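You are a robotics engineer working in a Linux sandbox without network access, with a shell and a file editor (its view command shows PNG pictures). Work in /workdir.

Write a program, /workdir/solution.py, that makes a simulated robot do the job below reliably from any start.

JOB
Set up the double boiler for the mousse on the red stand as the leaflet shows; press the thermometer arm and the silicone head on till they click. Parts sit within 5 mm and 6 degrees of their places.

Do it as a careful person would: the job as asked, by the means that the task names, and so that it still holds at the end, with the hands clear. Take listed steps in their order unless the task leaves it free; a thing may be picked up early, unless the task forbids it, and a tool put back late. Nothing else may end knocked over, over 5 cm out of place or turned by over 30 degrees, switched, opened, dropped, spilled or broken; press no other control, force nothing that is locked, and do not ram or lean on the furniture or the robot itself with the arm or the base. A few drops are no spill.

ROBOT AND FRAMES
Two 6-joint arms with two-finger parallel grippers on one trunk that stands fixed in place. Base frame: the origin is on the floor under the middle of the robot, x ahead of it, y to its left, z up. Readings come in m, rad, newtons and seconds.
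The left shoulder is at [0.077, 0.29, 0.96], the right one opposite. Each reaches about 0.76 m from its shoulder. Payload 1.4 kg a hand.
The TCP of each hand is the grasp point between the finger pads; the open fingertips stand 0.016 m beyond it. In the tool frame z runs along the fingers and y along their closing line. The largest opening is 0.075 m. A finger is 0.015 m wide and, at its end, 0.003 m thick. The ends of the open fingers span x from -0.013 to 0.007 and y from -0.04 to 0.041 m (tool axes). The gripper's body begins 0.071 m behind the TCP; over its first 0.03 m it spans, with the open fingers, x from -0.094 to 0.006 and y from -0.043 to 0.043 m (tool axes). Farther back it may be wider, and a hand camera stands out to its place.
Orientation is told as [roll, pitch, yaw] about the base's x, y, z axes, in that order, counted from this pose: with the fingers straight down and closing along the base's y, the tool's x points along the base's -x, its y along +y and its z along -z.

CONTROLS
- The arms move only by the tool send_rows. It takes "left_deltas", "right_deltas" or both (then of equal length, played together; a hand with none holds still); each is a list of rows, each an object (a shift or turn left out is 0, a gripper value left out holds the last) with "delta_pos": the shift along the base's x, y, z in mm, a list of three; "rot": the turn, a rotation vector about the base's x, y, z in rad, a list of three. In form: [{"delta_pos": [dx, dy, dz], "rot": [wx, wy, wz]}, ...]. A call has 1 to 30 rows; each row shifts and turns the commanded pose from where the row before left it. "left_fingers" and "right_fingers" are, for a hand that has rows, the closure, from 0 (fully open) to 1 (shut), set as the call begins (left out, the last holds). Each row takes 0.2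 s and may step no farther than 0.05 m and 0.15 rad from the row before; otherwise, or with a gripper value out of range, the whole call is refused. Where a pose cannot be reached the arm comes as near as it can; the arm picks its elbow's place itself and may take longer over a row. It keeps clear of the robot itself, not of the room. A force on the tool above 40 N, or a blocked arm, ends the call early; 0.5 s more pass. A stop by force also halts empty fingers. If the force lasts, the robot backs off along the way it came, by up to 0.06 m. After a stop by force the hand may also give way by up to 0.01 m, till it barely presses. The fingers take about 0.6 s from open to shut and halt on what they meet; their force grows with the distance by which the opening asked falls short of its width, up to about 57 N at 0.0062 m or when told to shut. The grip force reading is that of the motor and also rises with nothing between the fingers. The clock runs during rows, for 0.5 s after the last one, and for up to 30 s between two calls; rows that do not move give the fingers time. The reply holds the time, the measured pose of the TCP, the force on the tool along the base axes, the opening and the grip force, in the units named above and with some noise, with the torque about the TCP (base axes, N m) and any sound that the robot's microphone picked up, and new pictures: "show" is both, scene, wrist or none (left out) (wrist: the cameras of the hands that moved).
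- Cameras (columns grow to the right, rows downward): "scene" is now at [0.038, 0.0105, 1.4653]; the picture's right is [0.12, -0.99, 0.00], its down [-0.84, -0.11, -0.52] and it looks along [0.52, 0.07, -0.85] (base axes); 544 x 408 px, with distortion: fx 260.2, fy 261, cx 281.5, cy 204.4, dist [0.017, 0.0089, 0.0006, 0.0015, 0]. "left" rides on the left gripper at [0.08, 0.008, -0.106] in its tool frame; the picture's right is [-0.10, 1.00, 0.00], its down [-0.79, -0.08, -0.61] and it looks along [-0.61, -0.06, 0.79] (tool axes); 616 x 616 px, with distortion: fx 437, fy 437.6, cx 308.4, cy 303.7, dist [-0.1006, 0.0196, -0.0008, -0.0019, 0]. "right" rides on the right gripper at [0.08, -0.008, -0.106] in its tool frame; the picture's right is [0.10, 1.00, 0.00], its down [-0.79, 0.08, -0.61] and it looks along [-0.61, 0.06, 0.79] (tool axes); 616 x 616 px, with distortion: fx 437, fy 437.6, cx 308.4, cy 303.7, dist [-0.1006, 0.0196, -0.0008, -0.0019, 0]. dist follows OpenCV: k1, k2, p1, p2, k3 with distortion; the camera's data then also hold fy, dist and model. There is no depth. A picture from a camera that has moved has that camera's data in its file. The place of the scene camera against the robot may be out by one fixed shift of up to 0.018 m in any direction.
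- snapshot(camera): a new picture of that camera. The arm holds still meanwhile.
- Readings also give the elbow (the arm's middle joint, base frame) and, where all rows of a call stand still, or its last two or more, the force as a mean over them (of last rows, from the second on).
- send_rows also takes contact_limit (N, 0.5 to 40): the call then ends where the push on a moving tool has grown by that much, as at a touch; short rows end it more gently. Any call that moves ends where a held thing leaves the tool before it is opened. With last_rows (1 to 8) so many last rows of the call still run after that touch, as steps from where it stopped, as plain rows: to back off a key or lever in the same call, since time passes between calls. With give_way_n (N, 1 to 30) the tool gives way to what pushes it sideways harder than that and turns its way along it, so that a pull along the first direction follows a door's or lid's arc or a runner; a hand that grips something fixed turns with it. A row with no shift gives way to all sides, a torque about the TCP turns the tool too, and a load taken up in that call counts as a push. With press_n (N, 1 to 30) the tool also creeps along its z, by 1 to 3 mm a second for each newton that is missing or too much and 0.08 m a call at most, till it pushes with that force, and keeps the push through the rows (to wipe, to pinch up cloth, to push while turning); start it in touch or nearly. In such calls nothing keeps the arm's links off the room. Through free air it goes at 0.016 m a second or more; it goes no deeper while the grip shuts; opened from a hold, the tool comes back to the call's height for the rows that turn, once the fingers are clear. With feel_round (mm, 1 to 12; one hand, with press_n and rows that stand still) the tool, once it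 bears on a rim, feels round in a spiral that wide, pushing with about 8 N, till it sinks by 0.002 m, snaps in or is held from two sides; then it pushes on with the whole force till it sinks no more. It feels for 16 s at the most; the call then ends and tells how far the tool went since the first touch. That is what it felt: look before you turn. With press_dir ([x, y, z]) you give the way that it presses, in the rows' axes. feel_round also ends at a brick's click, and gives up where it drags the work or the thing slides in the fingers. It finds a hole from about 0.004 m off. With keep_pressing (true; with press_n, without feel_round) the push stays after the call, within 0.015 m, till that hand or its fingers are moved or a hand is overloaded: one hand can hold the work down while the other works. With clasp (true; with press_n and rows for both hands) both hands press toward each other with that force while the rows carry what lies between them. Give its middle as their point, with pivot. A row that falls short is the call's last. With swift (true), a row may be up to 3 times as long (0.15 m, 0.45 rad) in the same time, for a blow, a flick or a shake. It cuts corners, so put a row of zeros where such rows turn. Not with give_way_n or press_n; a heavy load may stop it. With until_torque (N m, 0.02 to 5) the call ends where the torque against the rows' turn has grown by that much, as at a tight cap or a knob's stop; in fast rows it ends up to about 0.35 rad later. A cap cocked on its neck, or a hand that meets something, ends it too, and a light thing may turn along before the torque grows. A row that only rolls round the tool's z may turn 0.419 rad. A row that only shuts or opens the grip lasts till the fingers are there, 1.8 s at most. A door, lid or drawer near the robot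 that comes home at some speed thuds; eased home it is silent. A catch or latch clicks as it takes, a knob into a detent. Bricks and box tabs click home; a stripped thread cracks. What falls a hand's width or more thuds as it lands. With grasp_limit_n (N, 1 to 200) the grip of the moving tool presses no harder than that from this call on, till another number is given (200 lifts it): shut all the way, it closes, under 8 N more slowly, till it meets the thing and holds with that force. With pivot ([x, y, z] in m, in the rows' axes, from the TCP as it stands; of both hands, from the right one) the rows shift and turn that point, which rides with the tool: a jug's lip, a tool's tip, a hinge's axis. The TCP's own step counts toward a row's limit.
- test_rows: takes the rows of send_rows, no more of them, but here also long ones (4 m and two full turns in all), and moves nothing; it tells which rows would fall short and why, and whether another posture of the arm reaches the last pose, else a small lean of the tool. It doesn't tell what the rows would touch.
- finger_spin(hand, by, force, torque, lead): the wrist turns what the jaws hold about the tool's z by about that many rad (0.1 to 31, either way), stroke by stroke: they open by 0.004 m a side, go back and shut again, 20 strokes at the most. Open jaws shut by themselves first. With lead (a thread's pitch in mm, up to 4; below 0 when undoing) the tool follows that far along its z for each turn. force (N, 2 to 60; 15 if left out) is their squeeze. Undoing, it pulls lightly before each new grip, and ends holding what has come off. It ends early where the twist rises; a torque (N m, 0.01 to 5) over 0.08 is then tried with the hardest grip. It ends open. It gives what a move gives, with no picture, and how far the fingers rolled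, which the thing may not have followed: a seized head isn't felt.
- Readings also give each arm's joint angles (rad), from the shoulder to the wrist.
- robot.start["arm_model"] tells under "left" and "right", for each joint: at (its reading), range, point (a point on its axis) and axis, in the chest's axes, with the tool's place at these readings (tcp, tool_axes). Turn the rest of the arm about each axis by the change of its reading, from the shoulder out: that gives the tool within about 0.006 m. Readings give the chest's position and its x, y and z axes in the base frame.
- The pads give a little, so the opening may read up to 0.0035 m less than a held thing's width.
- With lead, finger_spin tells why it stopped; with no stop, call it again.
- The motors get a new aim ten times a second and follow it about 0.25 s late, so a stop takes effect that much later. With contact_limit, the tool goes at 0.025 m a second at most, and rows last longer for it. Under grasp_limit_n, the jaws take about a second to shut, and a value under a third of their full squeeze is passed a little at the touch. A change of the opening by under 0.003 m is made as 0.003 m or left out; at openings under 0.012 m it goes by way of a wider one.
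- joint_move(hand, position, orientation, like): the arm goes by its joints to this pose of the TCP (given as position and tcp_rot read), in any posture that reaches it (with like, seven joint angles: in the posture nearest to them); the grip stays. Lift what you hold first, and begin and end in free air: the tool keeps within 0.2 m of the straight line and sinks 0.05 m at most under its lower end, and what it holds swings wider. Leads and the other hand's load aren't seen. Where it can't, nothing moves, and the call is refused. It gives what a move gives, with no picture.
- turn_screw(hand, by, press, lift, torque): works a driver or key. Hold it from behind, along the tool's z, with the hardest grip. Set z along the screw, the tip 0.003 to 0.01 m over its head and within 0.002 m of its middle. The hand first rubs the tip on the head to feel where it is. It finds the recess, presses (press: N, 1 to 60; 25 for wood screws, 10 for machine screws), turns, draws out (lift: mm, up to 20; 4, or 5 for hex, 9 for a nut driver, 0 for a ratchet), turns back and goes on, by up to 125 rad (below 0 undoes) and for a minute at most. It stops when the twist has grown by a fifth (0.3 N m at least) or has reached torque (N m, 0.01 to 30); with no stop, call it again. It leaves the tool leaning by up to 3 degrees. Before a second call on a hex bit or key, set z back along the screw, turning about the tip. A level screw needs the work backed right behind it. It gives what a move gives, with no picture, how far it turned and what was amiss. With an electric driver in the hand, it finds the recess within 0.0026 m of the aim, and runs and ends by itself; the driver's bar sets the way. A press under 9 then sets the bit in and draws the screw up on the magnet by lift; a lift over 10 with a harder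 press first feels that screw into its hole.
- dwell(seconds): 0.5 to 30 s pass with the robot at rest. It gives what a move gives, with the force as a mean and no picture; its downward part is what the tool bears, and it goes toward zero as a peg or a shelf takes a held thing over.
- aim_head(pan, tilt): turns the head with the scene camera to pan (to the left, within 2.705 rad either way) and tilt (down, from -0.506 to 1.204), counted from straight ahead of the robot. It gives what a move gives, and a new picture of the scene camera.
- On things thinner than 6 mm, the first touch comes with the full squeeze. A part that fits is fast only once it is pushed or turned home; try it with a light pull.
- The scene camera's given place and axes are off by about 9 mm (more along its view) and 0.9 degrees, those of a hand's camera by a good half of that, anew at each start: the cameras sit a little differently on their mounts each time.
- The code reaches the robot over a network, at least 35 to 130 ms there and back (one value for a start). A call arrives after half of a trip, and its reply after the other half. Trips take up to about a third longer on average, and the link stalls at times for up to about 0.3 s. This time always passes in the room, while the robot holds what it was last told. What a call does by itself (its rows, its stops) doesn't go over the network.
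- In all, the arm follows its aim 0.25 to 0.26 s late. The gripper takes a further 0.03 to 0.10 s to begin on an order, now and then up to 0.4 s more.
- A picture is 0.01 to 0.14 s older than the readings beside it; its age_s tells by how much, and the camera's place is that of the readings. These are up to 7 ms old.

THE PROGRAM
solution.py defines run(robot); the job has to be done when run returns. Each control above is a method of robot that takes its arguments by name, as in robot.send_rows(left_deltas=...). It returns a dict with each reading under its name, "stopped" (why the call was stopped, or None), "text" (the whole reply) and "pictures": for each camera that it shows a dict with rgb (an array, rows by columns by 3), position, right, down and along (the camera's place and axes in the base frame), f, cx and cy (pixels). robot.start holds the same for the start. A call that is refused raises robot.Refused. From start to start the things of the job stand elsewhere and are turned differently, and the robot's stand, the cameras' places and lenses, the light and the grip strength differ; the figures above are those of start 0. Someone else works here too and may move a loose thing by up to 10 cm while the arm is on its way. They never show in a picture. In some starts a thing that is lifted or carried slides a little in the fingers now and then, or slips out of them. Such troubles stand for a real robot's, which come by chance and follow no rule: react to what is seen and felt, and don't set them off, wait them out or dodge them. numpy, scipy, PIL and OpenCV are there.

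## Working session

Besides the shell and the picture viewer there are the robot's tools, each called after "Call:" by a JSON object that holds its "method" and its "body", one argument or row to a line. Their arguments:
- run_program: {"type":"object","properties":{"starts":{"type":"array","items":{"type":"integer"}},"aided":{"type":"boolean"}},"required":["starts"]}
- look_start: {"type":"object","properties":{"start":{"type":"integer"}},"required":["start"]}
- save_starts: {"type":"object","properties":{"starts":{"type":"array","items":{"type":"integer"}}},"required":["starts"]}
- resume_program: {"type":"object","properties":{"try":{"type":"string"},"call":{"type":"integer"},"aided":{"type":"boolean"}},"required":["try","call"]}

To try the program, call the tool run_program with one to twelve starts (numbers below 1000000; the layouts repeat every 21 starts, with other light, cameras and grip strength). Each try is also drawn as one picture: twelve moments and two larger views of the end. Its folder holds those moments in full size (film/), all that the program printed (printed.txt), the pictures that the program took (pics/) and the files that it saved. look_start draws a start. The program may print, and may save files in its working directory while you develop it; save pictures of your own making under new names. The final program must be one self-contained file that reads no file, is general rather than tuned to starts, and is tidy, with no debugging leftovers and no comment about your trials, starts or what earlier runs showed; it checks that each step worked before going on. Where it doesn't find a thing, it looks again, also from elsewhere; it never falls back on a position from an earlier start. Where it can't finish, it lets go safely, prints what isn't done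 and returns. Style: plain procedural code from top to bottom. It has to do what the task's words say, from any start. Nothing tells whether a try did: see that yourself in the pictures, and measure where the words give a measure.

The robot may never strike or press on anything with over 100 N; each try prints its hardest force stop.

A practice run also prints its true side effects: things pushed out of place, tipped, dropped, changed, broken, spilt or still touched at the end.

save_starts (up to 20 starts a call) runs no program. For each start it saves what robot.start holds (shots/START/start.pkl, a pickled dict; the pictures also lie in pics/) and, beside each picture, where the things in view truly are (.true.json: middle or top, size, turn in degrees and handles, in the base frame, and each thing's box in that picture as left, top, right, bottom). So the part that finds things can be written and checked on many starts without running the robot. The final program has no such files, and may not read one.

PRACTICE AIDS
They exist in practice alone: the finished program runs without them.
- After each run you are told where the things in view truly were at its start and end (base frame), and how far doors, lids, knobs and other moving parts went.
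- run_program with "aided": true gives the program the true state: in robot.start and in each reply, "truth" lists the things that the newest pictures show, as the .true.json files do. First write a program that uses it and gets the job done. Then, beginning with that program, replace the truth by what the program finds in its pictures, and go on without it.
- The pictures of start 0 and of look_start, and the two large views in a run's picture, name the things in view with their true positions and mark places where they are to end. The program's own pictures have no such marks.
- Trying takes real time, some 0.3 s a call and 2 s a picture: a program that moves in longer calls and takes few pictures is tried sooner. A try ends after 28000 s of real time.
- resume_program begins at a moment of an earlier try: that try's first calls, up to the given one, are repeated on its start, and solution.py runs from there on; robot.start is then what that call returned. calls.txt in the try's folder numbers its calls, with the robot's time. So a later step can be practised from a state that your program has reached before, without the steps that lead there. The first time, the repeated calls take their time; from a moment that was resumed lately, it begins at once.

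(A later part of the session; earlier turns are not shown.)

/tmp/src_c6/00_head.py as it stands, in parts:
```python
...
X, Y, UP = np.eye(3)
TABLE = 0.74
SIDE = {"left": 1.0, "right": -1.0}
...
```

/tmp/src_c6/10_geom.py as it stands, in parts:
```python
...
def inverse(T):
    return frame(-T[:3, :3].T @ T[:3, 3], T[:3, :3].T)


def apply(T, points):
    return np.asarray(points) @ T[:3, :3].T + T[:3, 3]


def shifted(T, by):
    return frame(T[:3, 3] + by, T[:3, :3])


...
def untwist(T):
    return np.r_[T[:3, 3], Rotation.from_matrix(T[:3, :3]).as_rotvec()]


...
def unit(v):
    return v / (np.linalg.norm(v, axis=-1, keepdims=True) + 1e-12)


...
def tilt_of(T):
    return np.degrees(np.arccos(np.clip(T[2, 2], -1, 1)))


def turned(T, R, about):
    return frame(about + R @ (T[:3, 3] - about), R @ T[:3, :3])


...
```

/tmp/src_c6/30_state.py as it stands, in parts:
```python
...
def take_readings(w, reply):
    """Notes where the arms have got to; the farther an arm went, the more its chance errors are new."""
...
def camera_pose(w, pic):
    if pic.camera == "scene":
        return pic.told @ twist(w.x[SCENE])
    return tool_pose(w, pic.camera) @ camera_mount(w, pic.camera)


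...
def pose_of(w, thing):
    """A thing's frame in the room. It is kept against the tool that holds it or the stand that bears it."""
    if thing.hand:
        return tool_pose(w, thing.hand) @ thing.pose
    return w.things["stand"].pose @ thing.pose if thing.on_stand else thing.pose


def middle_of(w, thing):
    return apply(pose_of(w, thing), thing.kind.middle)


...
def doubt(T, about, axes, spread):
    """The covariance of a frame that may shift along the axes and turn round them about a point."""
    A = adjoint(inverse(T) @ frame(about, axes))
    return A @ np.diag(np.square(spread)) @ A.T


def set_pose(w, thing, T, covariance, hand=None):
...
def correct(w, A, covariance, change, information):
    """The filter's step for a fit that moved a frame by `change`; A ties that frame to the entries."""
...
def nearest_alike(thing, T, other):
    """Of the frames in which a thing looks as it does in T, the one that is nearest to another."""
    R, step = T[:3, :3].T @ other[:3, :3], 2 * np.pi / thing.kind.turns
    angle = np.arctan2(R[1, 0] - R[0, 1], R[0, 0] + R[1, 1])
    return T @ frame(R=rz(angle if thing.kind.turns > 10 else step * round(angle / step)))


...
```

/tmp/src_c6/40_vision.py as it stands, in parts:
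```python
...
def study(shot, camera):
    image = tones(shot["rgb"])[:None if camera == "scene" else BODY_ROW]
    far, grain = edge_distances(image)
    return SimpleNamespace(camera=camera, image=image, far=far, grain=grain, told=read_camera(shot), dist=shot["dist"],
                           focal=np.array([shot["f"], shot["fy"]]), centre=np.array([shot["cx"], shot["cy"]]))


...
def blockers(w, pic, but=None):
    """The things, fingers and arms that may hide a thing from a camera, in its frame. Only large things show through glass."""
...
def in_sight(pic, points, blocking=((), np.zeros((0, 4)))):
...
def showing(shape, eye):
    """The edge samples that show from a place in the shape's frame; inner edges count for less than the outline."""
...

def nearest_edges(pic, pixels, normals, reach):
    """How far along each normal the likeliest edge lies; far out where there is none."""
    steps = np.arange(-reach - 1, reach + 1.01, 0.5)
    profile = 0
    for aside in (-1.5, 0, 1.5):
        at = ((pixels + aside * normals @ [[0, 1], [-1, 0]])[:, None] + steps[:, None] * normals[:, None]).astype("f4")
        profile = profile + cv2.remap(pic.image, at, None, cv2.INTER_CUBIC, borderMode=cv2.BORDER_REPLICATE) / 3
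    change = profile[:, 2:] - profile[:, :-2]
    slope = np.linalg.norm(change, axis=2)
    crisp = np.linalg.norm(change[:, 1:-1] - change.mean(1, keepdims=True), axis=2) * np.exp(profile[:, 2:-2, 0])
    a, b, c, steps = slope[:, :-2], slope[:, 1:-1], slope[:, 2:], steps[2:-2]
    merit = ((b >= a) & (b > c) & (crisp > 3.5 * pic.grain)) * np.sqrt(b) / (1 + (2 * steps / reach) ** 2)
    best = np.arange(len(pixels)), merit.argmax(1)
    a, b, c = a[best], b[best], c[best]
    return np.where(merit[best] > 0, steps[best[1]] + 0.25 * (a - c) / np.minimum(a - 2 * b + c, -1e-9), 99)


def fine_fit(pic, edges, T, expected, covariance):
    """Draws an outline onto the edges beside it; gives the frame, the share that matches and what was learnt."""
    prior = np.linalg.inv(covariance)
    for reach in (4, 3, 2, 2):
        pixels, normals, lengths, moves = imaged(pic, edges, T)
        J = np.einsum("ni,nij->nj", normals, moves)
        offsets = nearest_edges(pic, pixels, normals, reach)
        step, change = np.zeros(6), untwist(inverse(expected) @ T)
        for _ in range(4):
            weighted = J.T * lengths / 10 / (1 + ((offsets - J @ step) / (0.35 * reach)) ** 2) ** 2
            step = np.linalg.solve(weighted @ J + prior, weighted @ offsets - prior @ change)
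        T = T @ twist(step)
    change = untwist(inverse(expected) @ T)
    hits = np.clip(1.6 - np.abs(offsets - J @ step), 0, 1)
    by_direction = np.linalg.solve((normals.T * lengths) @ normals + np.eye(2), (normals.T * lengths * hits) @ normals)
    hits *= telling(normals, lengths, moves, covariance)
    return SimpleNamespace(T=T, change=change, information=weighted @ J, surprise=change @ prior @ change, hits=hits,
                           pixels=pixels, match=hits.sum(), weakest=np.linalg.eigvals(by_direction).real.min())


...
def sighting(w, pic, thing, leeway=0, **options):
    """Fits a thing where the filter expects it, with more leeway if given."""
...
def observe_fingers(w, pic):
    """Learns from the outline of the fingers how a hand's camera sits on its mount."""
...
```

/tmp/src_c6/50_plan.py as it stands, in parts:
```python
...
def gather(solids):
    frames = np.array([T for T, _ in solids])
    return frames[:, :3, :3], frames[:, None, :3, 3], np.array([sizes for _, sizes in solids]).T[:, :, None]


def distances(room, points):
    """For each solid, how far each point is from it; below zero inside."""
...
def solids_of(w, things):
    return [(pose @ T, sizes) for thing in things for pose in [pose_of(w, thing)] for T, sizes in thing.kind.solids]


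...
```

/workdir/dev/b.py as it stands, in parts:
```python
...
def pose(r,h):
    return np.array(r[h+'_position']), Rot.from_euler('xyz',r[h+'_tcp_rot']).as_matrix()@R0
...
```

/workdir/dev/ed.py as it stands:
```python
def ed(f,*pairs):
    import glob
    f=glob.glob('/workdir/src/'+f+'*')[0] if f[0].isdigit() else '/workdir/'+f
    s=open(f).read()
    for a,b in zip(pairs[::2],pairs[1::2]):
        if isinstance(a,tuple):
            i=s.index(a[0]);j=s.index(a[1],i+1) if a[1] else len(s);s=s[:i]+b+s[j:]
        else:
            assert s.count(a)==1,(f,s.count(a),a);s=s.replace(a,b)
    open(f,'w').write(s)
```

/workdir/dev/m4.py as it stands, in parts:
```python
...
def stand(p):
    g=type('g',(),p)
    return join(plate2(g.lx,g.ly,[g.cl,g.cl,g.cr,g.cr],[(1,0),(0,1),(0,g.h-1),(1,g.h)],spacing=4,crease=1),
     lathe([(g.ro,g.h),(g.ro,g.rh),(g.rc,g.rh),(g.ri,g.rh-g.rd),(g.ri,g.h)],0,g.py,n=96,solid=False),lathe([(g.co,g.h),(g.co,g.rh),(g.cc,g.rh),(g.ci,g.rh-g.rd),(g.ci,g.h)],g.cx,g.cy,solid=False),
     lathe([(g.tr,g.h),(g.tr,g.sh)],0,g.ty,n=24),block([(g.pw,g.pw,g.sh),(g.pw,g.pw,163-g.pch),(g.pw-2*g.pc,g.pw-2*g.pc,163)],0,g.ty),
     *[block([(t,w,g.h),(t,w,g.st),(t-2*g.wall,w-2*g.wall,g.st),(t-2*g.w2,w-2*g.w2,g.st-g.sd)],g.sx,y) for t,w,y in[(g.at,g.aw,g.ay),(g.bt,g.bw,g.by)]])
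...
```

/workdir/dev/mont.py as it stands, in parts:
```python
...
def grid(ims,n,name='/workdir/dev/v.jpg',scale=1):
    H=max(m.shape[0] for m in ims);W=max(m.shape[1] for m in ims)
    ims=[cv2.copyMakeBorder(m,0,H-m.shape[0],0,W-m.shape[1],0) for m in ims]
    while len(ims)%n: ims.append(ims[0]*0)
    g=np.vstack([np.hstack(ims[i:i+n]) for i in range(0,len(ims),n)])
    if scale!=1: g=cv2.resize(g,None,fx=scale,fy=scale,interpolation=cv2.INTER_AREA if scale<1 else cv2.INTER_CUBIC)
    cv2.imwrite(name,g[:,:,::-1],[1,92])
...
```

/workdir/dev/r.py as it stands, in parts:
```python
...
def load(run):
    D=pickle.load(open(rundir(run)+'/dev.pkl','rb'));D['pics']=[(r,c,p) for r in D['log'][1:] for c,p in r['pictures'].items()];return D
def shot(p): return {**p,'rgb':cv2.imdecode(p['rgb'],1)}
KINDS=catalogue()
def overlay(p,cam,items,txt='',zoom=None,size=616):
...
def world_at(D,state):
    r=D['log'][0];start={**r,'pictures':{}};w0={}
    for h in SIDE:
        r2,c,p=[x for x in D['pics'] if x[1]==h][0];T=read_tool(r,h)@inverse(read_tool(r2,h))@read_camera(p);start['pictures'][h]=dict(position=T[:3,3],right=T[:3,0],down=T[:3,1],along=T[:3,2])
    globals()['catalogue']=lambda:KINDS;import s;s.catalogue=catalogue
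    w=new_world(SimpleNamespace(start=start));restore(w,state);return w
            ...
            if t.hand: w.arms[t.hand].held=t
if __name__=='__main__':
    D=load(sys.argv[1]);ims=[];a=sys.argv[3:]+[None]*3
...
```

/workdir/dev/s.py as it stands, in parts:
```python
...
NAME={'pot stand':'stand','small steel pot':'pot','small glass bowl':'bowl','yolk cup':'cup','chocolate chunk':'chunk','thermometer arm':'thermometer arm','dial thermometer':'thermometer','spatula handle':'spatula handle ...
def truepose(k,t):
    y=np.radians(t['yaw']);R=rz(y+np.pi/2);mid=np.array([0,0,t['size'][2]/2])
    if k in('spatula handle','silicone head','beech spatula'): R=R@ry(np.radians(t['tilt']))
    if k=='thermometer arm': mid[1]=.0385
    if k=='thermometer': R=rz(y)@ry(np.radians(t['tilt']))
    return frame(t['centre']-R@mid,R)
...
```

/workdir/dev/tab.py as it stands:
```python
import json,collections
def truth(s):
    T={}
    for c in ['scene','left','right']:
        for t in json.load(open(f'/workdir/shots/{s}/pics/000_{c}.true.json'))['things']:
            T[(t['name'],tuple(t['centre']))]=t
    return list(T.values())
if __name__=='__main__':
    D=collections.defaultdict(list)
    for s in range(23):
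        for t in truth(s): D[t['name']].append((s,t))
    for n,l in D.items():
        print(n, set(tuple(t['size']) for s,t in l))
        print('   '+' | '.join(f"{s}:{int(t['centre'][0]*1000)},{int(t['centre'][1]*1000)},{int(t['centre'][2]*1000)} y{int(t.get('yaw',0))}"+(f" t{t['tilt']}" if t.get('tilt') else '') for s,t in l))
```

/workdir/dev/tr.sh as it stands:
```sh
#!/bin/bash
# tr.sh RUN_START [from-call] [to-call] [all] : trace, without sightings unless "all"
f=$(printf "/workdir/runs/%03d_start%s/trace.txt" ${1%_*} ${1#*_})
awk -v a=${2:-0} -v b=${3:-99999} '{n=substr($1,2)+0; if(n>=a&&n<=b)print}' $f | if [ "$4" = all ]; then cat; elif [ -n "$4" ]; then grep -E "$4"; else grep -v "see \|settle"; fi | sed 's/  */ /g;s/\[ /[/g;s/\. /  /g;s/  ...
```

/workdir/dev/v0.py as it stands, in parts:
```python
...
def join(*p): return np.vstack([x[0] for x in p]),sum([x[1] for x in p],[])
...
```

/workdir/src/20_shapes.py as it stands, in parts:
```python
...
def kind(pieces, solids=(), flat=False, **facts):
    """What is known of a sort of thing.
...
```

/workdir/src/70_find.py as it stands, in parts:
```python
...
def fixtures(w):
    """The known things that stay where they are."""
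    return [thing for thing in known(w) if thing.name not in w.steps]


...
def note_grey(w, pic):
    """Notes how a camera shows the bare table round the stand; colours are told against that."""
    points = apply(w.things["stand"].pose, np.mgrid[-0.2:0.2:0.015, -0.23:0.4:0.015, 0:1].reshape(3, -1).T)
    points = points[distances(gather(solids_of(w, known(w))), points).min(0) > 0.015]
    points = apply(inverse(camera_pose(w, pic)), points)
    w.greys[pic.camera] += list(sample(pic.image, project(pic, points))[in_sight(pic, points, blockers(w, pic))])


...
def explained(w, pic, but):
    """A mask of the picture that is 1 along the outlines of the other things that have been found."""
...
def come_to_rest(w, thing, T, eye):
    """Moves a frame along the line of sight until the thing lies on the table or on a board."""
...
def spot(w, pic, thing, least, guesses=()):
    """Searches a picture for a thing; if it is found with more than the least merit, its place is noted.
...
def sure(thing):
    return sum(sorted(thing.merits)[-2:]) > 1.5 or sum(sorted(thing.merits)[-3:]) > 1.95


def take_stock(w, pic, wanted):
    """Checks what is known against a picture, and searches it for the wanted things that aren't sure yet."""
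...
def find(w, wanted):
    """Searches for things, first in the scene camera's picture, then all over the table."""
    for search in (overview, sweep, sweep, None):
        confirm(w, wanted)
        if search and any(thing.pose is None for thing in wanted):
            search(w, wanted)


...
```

```bash
cd /workdir/dev; cat e2.py | cut -c1-260; ./tr.sh 23_37 36 93 'handle' | head -40
```

```text
def run(robot):
    h='right';q0=joints_for(h,read_tool(robot.start,h));S=dict(aim=q0+np.array([-2.,43.,33.,109.,-19.,8.])/1000)
    J=-jacobian(h,q0,apply(forward(h,q0),.011*UP))[2]
    def go(forces,**o):
        aims=[S['aim']]
        for f in forces:
            aim=q0+f*J/STIFFNESS+FRICTION*np.clip(f*J/STIFFNESS/FRICTION,-1,1)
            st=untwist(inverse(forward(h,aims[-1]))@forward(h,aim));n=int(max(np.linalg.norm(st[:3])/.047,np.linalg.norm(st[3:])/.143))+1
            aims+=list(np.linspace(aims[-1],aim,n+1)[1:])
        F=[forward(h,a) for a in aims]
        r=robot.send_rows(right_deltas=[{"delta_pos": (1000 * (b - a)[:3, 3]).tolist(), "rot": untwist(b @ inverse(a))[3:].tolist()} for a,b in zip(F,F[1:])],**o)
        q=joints_for(h,read_tool(r,h));S['aim']=q if r['stopped'] else aims[-1]
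        say(forces,len(F)-1,'dq',((S['aim']-q)*1000).round(),'off',((q-q0)*1000).round(),r['right_contact_force'],r['right_position'])
    go([4,6,6]);go([7,7]);go([8,8]);go([9,9]);go([10,10]);go([4,1])
    for f in (12,15,18,22,26):
        go([f/3,2*f/3,f,f,f,f,f,2*f/3,f/3,1,1])
[36 p16] see r16 sp handle m0.60 w0.54 s0 sh1.00 [-1.7 -0 2.2] [0 0.5 0.1]
[36 p16] see r16 sp handle m0.48 w0.45 s0 sh1.00 [-1 0.2 3.3] [-0.2 1 0.1]
[36 p16] see r16 sp handle m0.48 w0.47 s0 sh1.00 [-1.9 0.4 -0.6] [-0.4 -0.7 0.1]
[36 p16] see r16 sp handle m0.41 w0.31 s0 sh1.00 [-0 -0.1 0.7] [-0.1 -0.9 -0.1]
[38 p17] see r17 sp handle m0.76 w0.28 s4 sh0.92 [-1.9 1.5 6.7] [1 0.9 -3.9]
[38 p17] see r17 sp handle m0.66 w0.27 s4 sh1.00 [-0.2 0.8 7.2] [1 1.1 -3.5]
[38 p17] see r17 sp handle m0.92 w0.56 s4 sh0.68 [-0.1 -1.5 6.5] [1.1 0.6 3.9]
[38 p17] see r17 sp handle m0.60 w0.20 s4 sh0.94 [-2.3 -1.6 3.8] [1 -0.8 3.8]
[38 p17] see r17 sp handle m0.44 w0.06 s2 sh1.00 [-0.6 -1.8 3.1] [0.8 -0.7 3 ]
[38 p17] see r17 sp handle m0.72 w0.34 s4 sh0.74 [2.9 1.9 5.3] [1 -0.4 -3.4]
[38 p17] FOUND sp handle right 17 [359.6 -221.7 768.6] [0.66] tilt 91
[40 p18] see r18 sp handle m0.56 w0.44 s2 sh0.78 [1.8 -3.1 -2.9] [-1 -2.5 -1 ]
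[40 p18] see r18 sp handle m0.46 w0.21 s2 sh0.73 [-1.4 3.9 -3.9] [-3.2 -1.8 0 ]
[42 p19] see l19 sp handle m0.58 w0.47 s0 sh0.67 [-2.4 0.2 0.7] [0.8 0.4 -0.1]
[42 p19] see l19 sp handle m0.53 w0.31 s0 sh0.83 [0.3 -0.6 1.2] [0.7 0.7 -0.1]
[42 p19] see l19 sp handle m0.41 w0.34 s1 sh0.61 [4.8 0.1 -1.6] [-2.8 -1.1 -0.1]
[42 p19] see l19 sp handle m0.43 w0.41 s0 sh0.88 [0.1 0.5 0.1] [0.3 0.1 -0 ]
[42 p19] see l19 sp handle m0.57 w0.49 s0 sh0.62 [0.1 0.2 -0.9] [0.7 -0.5 -0.1]
[42 p19] see l19 sp handle m0.49 w0.13 s0 sh0.82 [-2 -1.1 -0 ] [0.8 -0 0.1]
[42 p19] see l19 sp handle m0.38 w0.08 s1 sh0.56 [-4.3 0.7 1.5] [-3.1 1 0.1]
[44 p20] see l20 sp handle m0.72 w0.37 s1 sh0.54 [0.2 2.9 0.4] [-2.4 0.1 -0 ]
[44 p20] see l20 sp handle m0.65 w0.25 s1 sh0.51 [-0 -0.1 1 ] [1.4 0.5 0.1]
[44 p20] see l20 sp handle m0.33 w0.25 s0 sh0.69 [-1.8 -1.5 -0.9] [-0.4 -0.4 0.1]
[44 p20] see l20 sp handle m0.70 w0.27 s1 sh0.51 [0.3 3.3 -0.1] [-2.4 -0.1 0 ]
[44 p20] see l20 sp handle m0.60 w0.28 s0 sh0.65 [0.2 1.1 1.6] [-0.5 0.7 0.2]
[44 p20] see l20 sp handle m0.56 w0.28 s0 sh0.46 [0.3 4.3 -0.1] [-1.8 -0.1 0 ]
[44 p20] see l20 sp handle m0.58 w0.12 s1 sh0.60 [-1.7 -4.4 -0.3] [-2.3 -0.2 0.1]
[44 p20] see l20 sp handle m0.55 w0.20 s1 sh0.60 [-1.2 4.4 0.8] [1.2 0.8 0.1]
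[44 p20] see l20 sp handle m0.31 w0.12 s2 sh0.65 [-1.2 0.3 -2.1] [2.2 -1.8 0.2]
[48 p22] see r22 sp handle m0.62 w0.46 s1 sh1.00 [-0.4 -0.3 2.2] [0.1 0.5 0.7]
[48 p22] see r22 sp handle m0.73 w0.63 s2 sh1.00 wide [1.1 0.1 4.3] [-0.1 -0.9 3.1]
[48 p22] see r22 sp handle m0.71 w0.63 s0 sh1.00 [-0.2 -0 0.4] [-0 -0.2 0.7]
[48 p22] see r22 sp handle m0.65 w0.58 s0 sh0.89 [-1.3 1.7 2.4] [0.6 0.4 -0.2]
[48 p22] see r22 sp handle m0.47 w0.45 s0 sh1.00 [-0.1 0.4 3 ] [0.1 0.7 0 ]
[48 p22] see r22 sp handle m0.47 w0.42 s0 sh0.89 [-1.2 -0.3 1.8] [0.2 0.2 -0 ]
[48 p22] see r22 sp handle m0.40 w0.34 s0 sh1.00 [1.2 1.9 -0.2] [1.2 -0.6 -0 ]
[50 p23] see r23 sp handle m0.39 w0.40 s1 sh1.00 [0.9 -0.2 -1.9] [0.2 0.2 0.9]
[50 p23] see r23 sp handle m0.70 w0.70 s2 sh1.00 wide [1.4 -7.5 -0.4] [-0 -0.2 -2.9]
[50 p23] see r23 sp handle m0.70 w0.64 s0 sh1.00 [-0.1 -0.1 0.1] [0.1 0.1 -0.7]
[52 p24] see r24 sp handle m0.96 w0.76 s20 sh0.71 [1.6 7.2 -6 ] [0.3 1.2 -0.8]
```

```bash
cd /workdir/dev; python3 r.py 23_37 "[16,22,23,24,25,44]" 3 440 raw
```

```text
(no output)
```

View /workdir/dev/v.jpg

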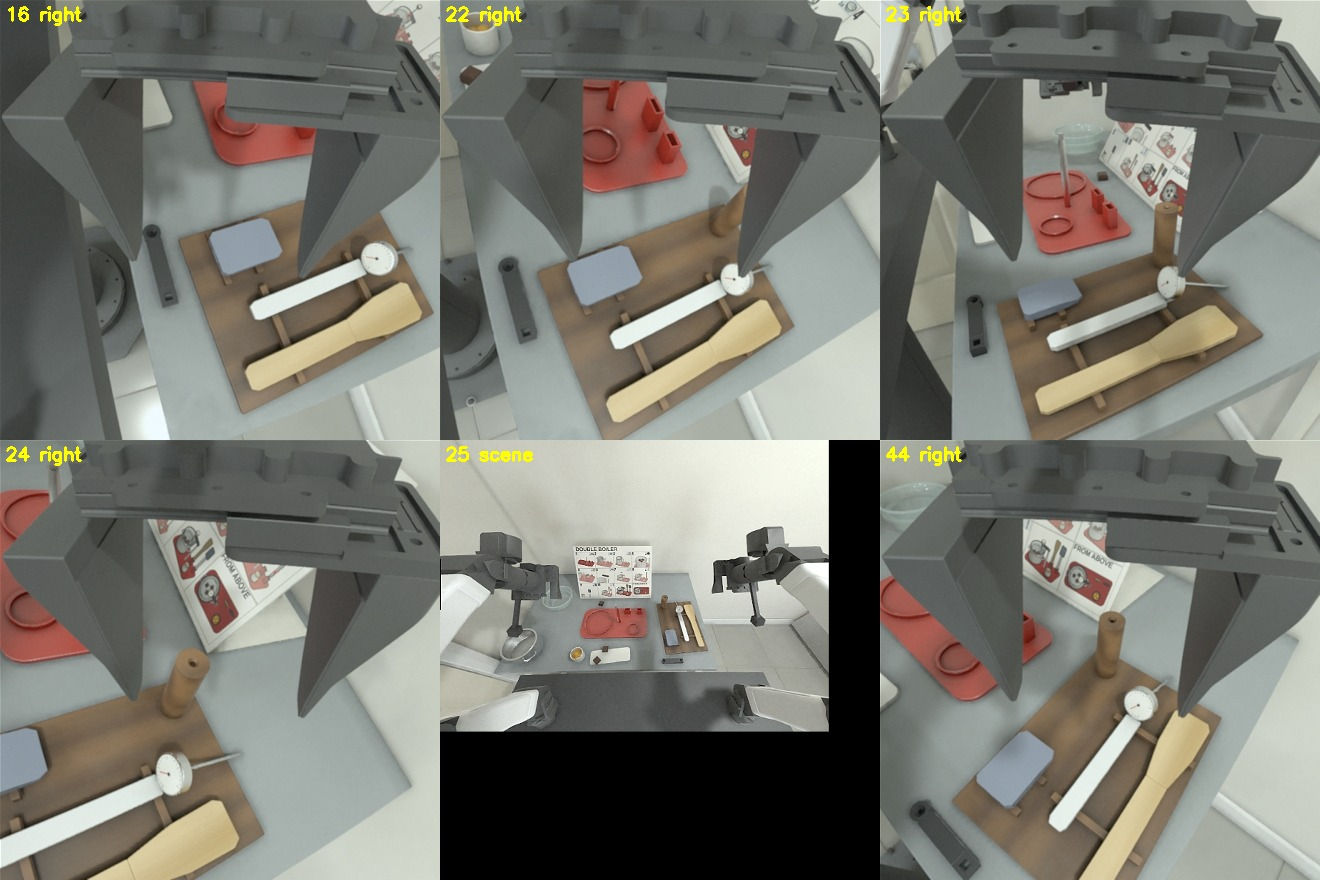

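```bash
cd /workdir/dev; cat > g2.py <<'E'
# collect logged sightings -> /tmp/sight.pkl (pic, kind name, T, visible edges)
from r import *
out=[];rng=np.random.default_rng(0)
for run in ['23_29','23_32','23_34','23_35','23_36','23_37','23_38','23_39','22_30','22_31']:
    D=load(run);best={}
    for i,n,T,m in D['ev']:
        if i>=9 and n!='leaflet' and m>max(best.get((i,n),(0,0))[1],.55): best[i,n]=(T,m)
    for i in rng.permutation(len(D['pics']))[:40]:
        r,c,p=D['pics'][i]
        if 'state' not in r or c=='scene': continue
        w=world_at(D,r['state']);pic=study(shot(p),c);it=[]
        for (j,n),(T,m) in best.items():
            t=w.things[n]
            if j==i and t.pose is not None and sure(t)|(n=='stand') and np.linalg.norm((camera_pose(w,pic)@T-pose_of(w,t))[:3,3])<.01:
                e=showing(t.kind,inverse(T)[:3,3]);e=e[in_sight(pic,apply(T,e[:,:3]),blockers(w,pic,t))]
                if len(e)>20: it.append((n.rstrip(' 123'),T,e.astype('f4')))
        out.append((run,p,c,it))
pickle.dump(out,open('/tmp/sight.pkl','wb'));print(len(out),sum(len(o[3]) for o in out))
E
python3 g2.py
cat > g3.py <<'E'
from r import *
import s as S,collections,inspect
data=pickle.load(open('/tmp/sight.pkl','rb'));src=open('/workdir/src/40_vision.py').read();src=src[src.index('def nearest_edges'):src.index('def fine_fit')]
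V={}
for g in eval(sys.argv[1]):
    ns=dict(vars(S));exec(src.replace("slope = np.linalg.norm(change, axis=2)",f"light=np.exp({g}*profile[:,1:-1,0]);slope = np.linalg.norm(change, axis=2)*light").replace("np.sqrt(b)","np.sqrt(b/light[:,1:-1])"),ns);V[g]=ns['nearest_edges']
res=collections.defaultdict(list);byrun=collections.defaultdict(list)
for run,p,c,it in data:
    pic=study(shot(p),c)
    for n,T,e in it:
        K=KINDS[n if n!='chunk' else 'chunk 1'];cov=doubt(T,apply(T,K.middle),np.eye(3),[.0015]*3+[.002/K.radius]*3);row=[]
        for g,f in V.items():
            S.nearest_edges=f;row.append(S.fine_fit(pic,e.astype(float),T,T,cov).match)
        res[n].append(row);byrun[run].append(row)
for n,v in res.items(): print(n,len(v),np.mean(v,0).round(3).tolist(),np.percentile(v,10,0))
for n,v in byrun.items(): print(n,np.mean(v,0),end=' ')
E
python3 g3.py "[0,1,2]"
```

```text
361 888
stand 233 [0.79, 0.802, 0.799] [0.71 0.71 0.71]
rest 88 [0.767, 0.82, 0.815] [0.66 0.7  0.69]
thermometer arm 75 [0.838, 0.854, 0.848] [0.71 0.74 0.74]
thermometer 52 [0.822, 0.812, 0.782] [0.73 0.74 0.7 ]
chunk 111 [0.853, 0.876, 0.861] [0.73 0.81 0.76]
platter 92 [0.938, 0.915, 0.872] [0.82 0.79 0.71]
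pot 43 [0.715, 0.727, 0.72] [0.62 0.64 0.61]
bowl 32 [0.799, 0.805, 0.807] [0.68 0.68 0.68]
cup 32 [0.872, 0.897, 0.889] [0.79 0.82 0.81]
spatula handle 51 [0.912, 0.91, 0.886] [0.85 0.85 0.72]
silicone head 40 [0.934, 0.934, 0.925] [0.84 0.84 0.82]
beech spatula 39 [0.913, 0.913, 0.907] [0.85 0.86 0.84]
23_29 [0.84 0.86 0.85] 23_32 [0.85 0.86 0.85] 23_34 [0.82 0.84 0.82] 23_35 [0.84 0.85 0.83] 23_36 [0.81 0.83 0.82] 23_37 [0.8  0.81 0.8 ] 23_38 [0.84 0.85 0.84] 23_39 [0.84 0.84 0.83] 22_30 [0.85 0.86 0.86] 22_31 [0.86 0.86 0.85] 
```

```bash
cd /workdir/dev; python3 - <<'E'
from ed import ed
ed('40','''    slope = np.linalg.norm(change, axis=2)
    crisp = np.linalg.norm(change[:, 1:-1] - change.mean(1, keepdims=True), axis=2) * np.exp(profile[:, 2:-2, 0])
''','''    light = np.exp(profile[:, 1:-1, 0])
    slope = np.linalg.norm(change, axis=2) * light
    crisp = np.linalg.norm(change[:, 1:-1] - change.mean(1, keepdims=True), axis=2) * light[:, 1:-1]
''','np.sqrt(b) /','np.sqrt(b / light[:, 1:-1]) /')
E
cat > g4.py <<'E'
# g4.py RUN name "[pics]" [k]: fit the true pose and run spot in pictures
from r import *
import s as S
D=load(sys.argv[1]);n=sys.argv[2];ims=[];end=[e['surveyed'] for e in D['log'] if 'surveyed' in e][0];we=world_at(D,end);rel=inverse(we.things['stand'].pose)@pose_of(we,we.things[n])
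log=[];_m=S.merit_of
def mo(w,pic,t,f,mask): r=_m(w,pic,t,f,mask);log.append(f"{r:.2f}/{f.match:.2f}@{np.linalg.norm((camera_pose(w,pic)@f.T-T)[:3,3])*1000:.0f}");return r
S.merit_of=mo
for i in eval(sys.argv[3]):
    r,c,p=D['pics'][i];w=world_at(D,r['state']);pic=study(shot(p),c);t=w.things[n];t.pose=None;t.merits=[];take_stock(w,pic,[])
    T=w.things['stand'].pose@rel;log.clear();spot(w,pic,t,.3);L=list(log);set_pose(w,t,T,np.diag([.002]*3+[.02]*3)**2)
    f=sighting(w,pic,t)
    print(i,f and f'true m{f.match:.2f} w{f.weakest:.2f} sh{f.share:.2f} merit {_m(w,pic,t,f,explained(w,pic,t)):.2f} {T[:3,:3]@f.change[:3]*1000}','spot',*L)
    if f: ims.append(overlay(p,c,[(n,f.T,1)],str(i),zoom=0,size=440))
grid(ims,3)
E
python3 g4.py 23_37 "spatula handle" "[16,17,18,19,22,23,24,44]"
```

```text
16 true m0.86 w0.75 sh1.00 merit 0.80 [0.15 0.62 0.01] spot 0.38/0.52@27 0.40/0.42@159 0.26/0.42@189 0.22/0.34@30
17 true m0.82 w0.55 sh0.86 merit 0.69 [-1.25  0.03 -1.54] spot 0.66/0.81@6 0.53/0.67@35 0.76/0.93@147 0.47/0.63@185 0.30/0.47@210 0.51/0.71@30
18 None spot 0.43/0.48@331 0.33/0.44@491
19 None spot 0.36/0.53@795 0.39/0.52@997 0.19/0.38@464 0.29/0.43@519 0.39/0.54@957 0.32/0.49@834 0.07/0.37@635
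22 true m0.92 w0.77 sh0.90 merit 0.85 [0.5  0.25 0.33] spot 0.86/0.92@2 0.70/0.73@149 0.58/0.70@178 0.49/0.61@30
23 true m0.90 w0.87 sh0.92 merit 0.88 [ 0.29 -1.83 -1.97] spot 0.91/0.97@7 0.71/0.74@149 0.62/0.75@178 0.52/0.63@28
24 true m0.90 w0.51 sh0.73 merit 0.70 [-0.12  0.25 -2.48] spot 0.67/0.91@7 0.74/0.93@149 0.47/0.74@176 0.54/0.75@28
44 true m0.94 w0.88 sh0.85 merit 0.87 [ 0.5   0.19 -1.36] spot 0.91/0.97@7 0.66/0.71@149 0.57/0.72@178 0.47/0.61@28
```

```bash
cd /workdir/dev; ./tr.sh 23_35 20 90 'chunk 3' | awk '$5=="chunk"{if($7>"m0.66")print; next}{print}' | cut -c1-70 | head -50; python3 g4.py 23_35 "chunk 3" "[9,12,19,20,22,23,24,40]"; python3 -c "
from tab import truth
print([(s,t['tilt']) for s in range(21) for t in truth(s) if 'chunk' in t['name'] and t['tilt']>2]);print([(s,t['name'][-6:],t['tilt']) for s in range(21) for t in truth(s) if 'chunk' not in t['name'] and 'dial' not in t['name'] and 2<t.get('tilt',0)%90<88])"
```

```text
[23 p9] see l9 chunk 3 m0.86 w0.84 s0 sh1.00 [-0 -0 0.3] [0.2 -4.6 3.3
[23 p9] FOUND chunk 3 left 9 [334.9 57.9 755.9] [0.61] tilt 175
[29 p12] see r12 chunk 3 m0.68 w0.63 s1 sh0.83 [-2.2 -1.2 -0 ] [-0 -2.
[31 p13] see r13 chunk 3 m0.72 w0.34 s1 sh1.00 [2.2 -1.2 0.4] [0.3 9 4
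[43 p19] see l19 chunk 3 m0.77 w0.74 s3 sh0.61 [-3.8 3.1 1 ] [-3.2 -3.
[48 p21] see s21 chunk 3 m0.89 w0.85 s0 sh1.00 [0.2 -0.5 -0.1] [-0.6 -
[48 p21] see s21 chunk 3 m0.94 w0.85 s0 sh1.00 [-0.5 -0.1 -0 ] [0.3 -0
[48 p21] see s21 chunk 3 m0.95 w0.89 s0 sh1.00 [-0.6 -1 -0 ] [-0.9 0.4
[48 p21] see s21 chunk 3 m0.98 w0.88 s0 sh0.66 [-0.2 -0.3 -0.3] [0.4 0
[48 p21] FOUND chunk 3 scene 21 [332.5 56.9 755.6] [] tilt 1
[50 p22] see l22 chunk 3 m0.67 w0.66 s3 sh1.00 [2 -4.3 0.8] [-8.1 8.5 
[50 p22] see l22 chunk 3 m0.76 w0.72 s1 sh1.00 wide [1.5 -3.9 3.2] [-9
[50 p22] see l22 chunk 3 m0.77 w0.75 s0 sh1.00 [-0.3 0.3 1.1] [-0.3 0 
[50 p22] see l22 chunk 3 m0.88 w0.80 s0 sh1.00 [-1 1.4 0.6] [1.9 1 2.9
[50 p22] see l22 chunk 3 m0.76 w0.72 s0 sh1.00 [-0.2 0.2 -0.3] [0.1 -4
[52 p23] see r23 chunk 3 m0.76 w0.73 s6 sh1.00 wide [2.9 -0.1 -2.1] [2
[52 p23] see r23 chunk 3 m0.72 w0.66 s1 sh1.00 [-0.4 0.8 0.7] [-4.2 -4
[52 p23] FOUND chunk 3 right 23 [335.7 53.6 755.9] [0.68] tilt 6
[54 p24] see l24 chunk 3 m0.85 w0.83 s2 sh1.00 wide [-0 0.2 0.1] [-11.
[54 p24] see l24 chunk 3 m0.76 w0.81 s0 sh1.00 [0 0.5 0.6] [0.7 -1.9 -
[54 p24] see l24 chunk 3 m0.69 w0.63 s1 sh1.00 [-0.8 1.1 1.8] [-4.3 -7
[54 p24] see l24 chunk 3 m0.77 w0.70 s1 sh1.00 [-1.3 1.1 0 ] [7.8 -1 1
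[54 p24] see l24 chunk 3 m0.67 w0.53 s0 sh1.00 [0.2 -0.2 0.6] [1.3 4.6
[58 p26] see l26 chunk 3 m0.72 w0.66 s2 sh0.98 [-0.8 -2.3 -0.1] [-16.4
[58 p26] see l26 chunk 3 m0.72 w0.52 s1 sh0.94 [-2.2 -1.4 -0.7] [2 -10
[60 p27] see l27 chunk 3 m0.97 w0.95 s2 sh0.98 [3.4 3.4 -0.5] [2.4 -0.
[64 p29] see r29 chunk 3 m0.67 w0.65 s1 sh1.00 [-0.7 -1 0.3] [-4.1 -4 
[68 p31] see r31 chunk 3 m0.70 w0.51 s4 sh0.56 [-2.9 4.5 -1.1] [2.8 0.
[72 p33] see l33 chunk 3 m0.74 w0.65 s1 sh1.00 [-0 -0.2 1.1] [-3.4 -7.
[72 p33] see l33 chunk 3 m0.79 w0.78 s0 sh1.00 [-0.8 -0.1 0.5] [2.6 0 
[76 p35] see l35 chunk 3 m0.80 w0.71 s2 sh0.78 [4.2 2.5 0.5] [4.2 3.2 
[76 p35] see l35 chunk 3 m0.68 w0.49 s2 sh0.53 [1.2 3.2 0.6] [-3.5 -4 
[84 p39] WRONG chunk 3 9000 []
[86 p40] see l40 chunk 3 m0.82 w0.77 s4 sh1.00 [0.5 0.2 2.2] [-8 -18.8
[86 p40] see l40 chunk 3 m0.74 w0.62 s0 sh1.00 [0.6 -0.4 -0.8] [0.9 -1
[86 p40] see l40 chunk 3 m0.78 w0.76 s0 sh1.00 [-0.5 0.2 0.6] [-0.8 0.
[86 p40] FOUND chunk 3 left 40 [332.7 54.8 757 ] [0.76] tilt 21
[88 p41] see l41 chunk 3 m0.92 w0.84 s0 sh1.00 [0.4 -0 0.2] [-1.5 -1.6
[88 p41] see l41 chunk 3 m0.87 w0.78 s0 sh1.00 [0.1 -0 0.1] [-0.3 -0.5
9 true m0.91 w0.87 sh1.00 merit 0.79 [1.32 0.04 0.14] spot 0.94/0.95@180 0.94/0.97@340
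12 true m0.74 w0.72 sh0.82 merit 0.70 [ 1.31 -1.97 -1.06] spot 0.50/0.56@2 0.64/0.69@17 0.25/0.28@15
19 None spot -0.42/0.46@338 -0.44/0.15@333
20 None spot -0.23/0.09@575
22 true m0.95 w0.91 sh1.00 merit 0.79 [ 0.88 -0.54  1.17] spot 0.52/0.67@2 0.74/0.90@15 0.57/0.72@16
23 true m0.75 w0.68 sh1.00 merit 0.72 [ 1.79 -1.41 -0.57] spot 0.70/0.74@2 0.59/0.62@14 0.62/0.64@16
24 true m0.88 w0.80 sh1.00 merit 0.81 [ 1.18 -0.06  0.55] spot 0.62/0.69@1 0.63/0.71@15
40 true m0.88 w0.84 sh1.00 merit 0.82 [0.22 0.01 0.19] spot 0.79/0.85@1 0.73/0.77@13 0.73/0.74@15
[(0, 18), (0, 15), (1, 18), (2, 24), (3, 17), (5, 22), (9, 22), (10, 21), (14, 25), (15, 20), (18, 19), (20, 22)]
[(11, 'er arm', 12), (12, 'er arm', 7)]
```

View /workdir/dev/v.jpg

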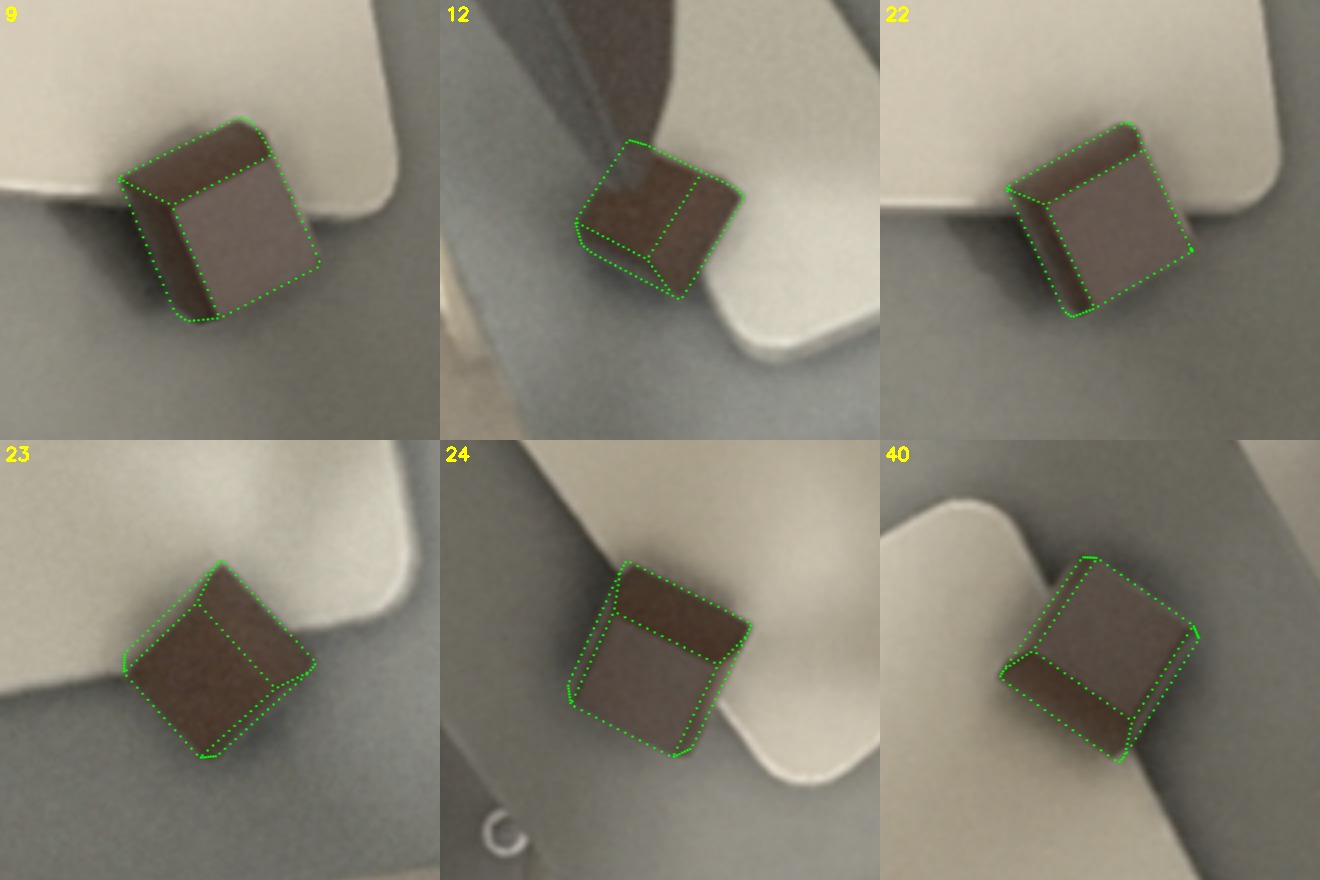

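```bash
cd /workdir/dev; python3 - <<'E'
from ed import ed
ed('70','''def merit_of(''','''def tipped(w, thing, T, eye):
    """For each board whose edge a thing hangs over, its frame when it has tipped down onto the table."""
    points, frames = apply(T, thing.kind.points) * [1, 1, 0], []
    for board in fixtures(w):
        beyond = distances(gather(solids_of(w, [board])[:1]), points + TABLE * UP)[0]
        if board.kind.flat and beyond.min() < 0 and beyond.max() > 0.01:
            axis = np.cross(UP, unit(np.linalg.lstsq(points - points.mean(0), beyond, rcond=None)[0]))
            R = Rotation.from_rotvec(axis * min(0.009 / beyond.max(), 0.42)).as_matrix()
            frames.append(come_to_rest(w, thing, shifted(turned(T, R, apply(T, thing.kind.middle)), -0.003 * UP), eye))
    return frames


def merit_of(''',
'''for i, T in poses[:3] if shape.floor]
    tilt = 0.004 / shape.radius if shape.grips and not shape.vessel else 0.005
''','''for i, T in poses[:3] if shape.floor or shape.clicks]
    tilt = 0.005
    if shape.grips and not shape.vessel:
        tilt = 0.004 / shape.radius
        poses += [(i, pose) for i, T in poses for pose in tipped(w, thing, T, eye)]
''',
'''    find(w, others)
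''','''    for _ in range(3):
        find(w, others)
''')
E
cat > sv.py <<'E'
# sv.py RUN.. : replays the survey's pictures with the present code
from r import *
from multiprocessing import Pool
cv2.setNumThreads(1)
def replay(run,hook=None):
    D=load(run);log=D['log'];i0=[i for i,e in enumerate(log) if 'state' in e][0];w=world_at(D,log[i0]['state']);w.greys={c:[] for c in w.greys}
    stand,leaf,*others=w.things.values();n=-1;when={};cal={h:0 for h in SIDE};t0=time.time();tr={}
    for e in log:
        cur={}
        for t in e.get('truth') or []:
            if t['name'] in NAME: cur.setdefault(NAME[t['name']],[]).append(t)
        for k,v in cur.items():
            if len(v)>len(tr.get(k,[])): tr[k]=v
        if 'surveyed' in e: break
    if not tr:
        for t in truth(int(run.split('_')[1])%21):
            if t['name'] in NAME: tr.setdefault(NAME[t['name']],[]).append(t)
    for e in log[i0:]:
        take_readings(w,e)
        for c,p in e['pictures'].items():
            n+=1
            if 'state' not in e: continue
            pic=study(shot(p),c)
            if c=='scene':
                for t in [stand,leaf]+others*(e['state']['misc']['centre'] is not None):
                    if t.pose is None and spot(w,pic,t,.5) and t is stand: note_grey(w,pic)
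            elif e['state']['misc']['centre'] is None:
                if not cal[c]: observe_fingers(w,pic)
                f=sighting(w,pic,stand,tries=6)
                if f and f.match>.66 and f.surprise<35: correct(w,f.A,f.covariance,f.change,f.information);note_grey(w,pic);cal[c]+=1
            else:
                take_stock(w,pic,others)
                for t in others:
                    if sure(t): when.setdefault(t.name,n)
                if hook: hook(w,pic,n,p)
        if 'surveyed' in e: break
    G=stand.pose@inverse(truepose('stand',tr['stand'][0]));out=[];M={}
    for t in [leaf]+others:
        k=t.name.rstrip(' 123')
        if t.pose is None: out.append('NONE:'+t.name);continue
        if k not in tr: continue
        u=min(tr[k],key=lambda u:np.linalg.norm(apply(G,u['centre'])-middle_of(w,t)));d=np.linalg.norm(apply(G@truepose(k,u),t.kind.middle)-middle_of(w,t))*1000;dt=abs(tilt_of(pose_of(w,t))-u['tilt'])
        ang=np.degrees(np.linalg.norm(untwist(inverse(nearest_alike(t,G@truepose(k,u),pose_of(w,t)))@pose_of(w,t))[3:]))
        M[k]=M.get(k,[])+[max(t.merits,default=0)]
        if d>5 or dt>5 or (ang>30 and k not in('thermometer','chunk')) or (t is not leaf and not sure(t)): out.append(f'{t.name} d{d:.0f} t{dt:.0f} a{ang:.0f} {"" if sure(t) else "UNSURE"}')
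    return f'{run} n{n} cal{list(cal.values())} last sure {max(when.values())} {max(when,key=when.get)} {time.time()-t0:.0f}s '+'; '.join(out),M
if __name__=='__main__':
    runs=sys.argv[1:] or [d.split('/')[-2].replace('_start','_') for d in sorted(glob.glob('/workdir/runs/0[2-9]*/dev.pkl'))]
    A={}
    with Pool(2) as P:
        for s,M in P.imap(replay,runs):
            print(s,flush=True)
            for k,v in M.items(): A.setdefault(k,[]).extend(v)
    print({k[-8:]:np.percentile(v,[0,20,50]).round(2).tolist() for k,v in A.items()})
E
OMP_NUM_THREADS=1 OPENBLAS_NUM_THREADS=1 python3 sv.py
```

```text
020_1 n20 cal[4, 4] last sure 20 beech spatula 106s chunk 3 d2 t6 a12 
020_19 n18 cal[4, 4] last sure 18 pot 119s thermometer d3 t1 a2 UNSURE
020_2 n18 cal[4, 4] last sure 17 bowl 92s beech spatula d7 t1 a1 
020_6 n19 cal[4, 4] last sure 19 chunk 3 121s thermometer d5 t2 a2 UNSURE
021_21 n19 cal[4, 4] last sure 19 platter 122s rest d5 t0 a1 ; spatula handle d7 t1 a2 ; thermometer d2 t3 a92 UNSURE
021_24 n16 cal[4, 4] last sure 15 spatula handle 121s platter d469 t0 a89 UNSURE; pot d1 t0 a1 UNSURE; beech spatula d7 t0 a0 UNSURE
021_25 n19 cal[4, 4] last sure 19 thermometer 101s 
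021_26 n32 cal[4, 3] last sure 31 chunk 3 109s beech spatula d6 t1 a1 
021_27 n21 cal[4, 4] last sure 21 chunk 3 108s rest d4 t0 a180 
021_28 n20 cal[4, 4] last sure 20 thermometer arm 108s beech spatula d8 t1 a2 ; thermometer d6 t1 a94 
Still running in the background as job /tmp/bash_jobs.1000/493fa3e3767d (pid 6942).
```

```bash
sleep 200; tail -n +11 /tmp/bash_jobs.1000/493fa3e3767d/stdout; cat /tmp/bash_jobs.1000/493fa3e3767d/stderr | tail -3
```

```text
022_30 n20 cal[4, 4] last sure 20 thermometer 110s 
022_31 n18 cal[4, 4] last sure 18 beech spatula 93s 
022_33 n20 cal[4, 4] last sure 19 platter 116s platter d416 t0 a89 
022_41 n18 cal[4, 4] last sure 18 cup 113s platter d455 t0 a88 UNSURE; thermometer arm d6 t1 a1 
023_29 n22 cal[4, 4] last sure 22 thermometer 185s platter d2 t0 a1 UNSURE; beech spatula d6 t1 a2 UNSURE
023_32 n20 cal[4, 4] last sure 20 beech spatula 84s 
023_34 n22 cal[4, 4] last sure 21 silicone head 127s 
023_35 n41 cal[4, 4] last sure 24 platter 152s 
023_36 n23 cal[4, 4] last sure 22 chunk 1 103s 
023_37 n47 cal[4, 3] last sure 24 thermometer 133s rest d5 t1 a0 ; thermometer arm d5 t10 a11 ; chunk 3 d1 t5 a6 
023_38 n19 cal[4, 4] last sure 19 platter 122s chunk 3 d2 t6 a6 ; thermometer d3 t0 a91 UNSURE
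023_39 n18 cal[4, 4] last sure 18 pot 74s 
{'leaflet': [0.0, 0.0, 0.0], 'rest': [0.71, 0.85, 0.88], 'platter': [0.78, 0.83, 0.9], 'pot': [0.78, 0.84, 0.9], 'bowl': [0.77, 0.81, 0.84], 'cup': [0.77, 0.81, 0.89], ' spatula': [0.7, 0.88, 0.93], 'a handle': [0.85, 0.92, 0.94], 'one head': [0.88, 0.95, 0.96], 'eter arm': [0.76, 0.84, 0.88], 'chunk': [0.81, 0.88, 0.92], 'rmometer': [0.73, 0.78, 0.85]}
```

```bash
cd /workdir/dev; cat > sv2.py <<'E'
# sv2.py RUN:thing .. : shows each new finding of a thing in the replay
from sv import *
def one(a):
    run,name=a.split(':');ims=[];L=[]
    def hook(w,pic,n,p):
        t=w.things[name];L.append((n,[round(float(m),2) for m in t.merits[-1:]]))
        if len(t.merits)==1 and t.pose is not None and (not ims or t.merits!=ims[-1][0]):
            C=inverse(camera_pose(w,pic));ims.append((list(t.merits),overlay(p,pic.camera,[(name,C@pose_of(w,t),1),('leaflet',C@w.things['leaflet'].pose,0)],f'{run} {n} {t.merits[0]:.2f}',size=440)))
    print(replay(run,hook)[0],L);return [i[1] for i in ims]
with Pool(2) as P: grid(sum(P.map(one,sys.argv[1:]),[])[:6],3)
E
OMP_NUM_THREADS=1 OPENBLAS_NUM_THREADS=1 python3 sv2.py 22_33:platter 21_27:rest
```

```text
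21_27 n21 cal[4, 4] last sure 21 chunk 3 115s rest d4 t0 a180  [(9, []), (10, []), (11, []), (12, []), (13, [0.65]), (14, [0.63]), (15, [0.63]), (16, [0.63]), (17, [0.73]), (18, [0.57]), (19, [0.73]), (20, [0.73]), (21, [0.73])]
22_33 n20 cal[4, 4] last sure 19 platter 120s platter d416 t0 a89  [(9, [0.73]), (10, [0.73]), (11, [0.73]), (12, [0.73]), (13, [0.62]), (14, [0.74]), (15, [0.78]), (16, [0.78]), (17, [0.78]), (18, [0.78]), (19, [0.75]), (20, [0.75])]
```

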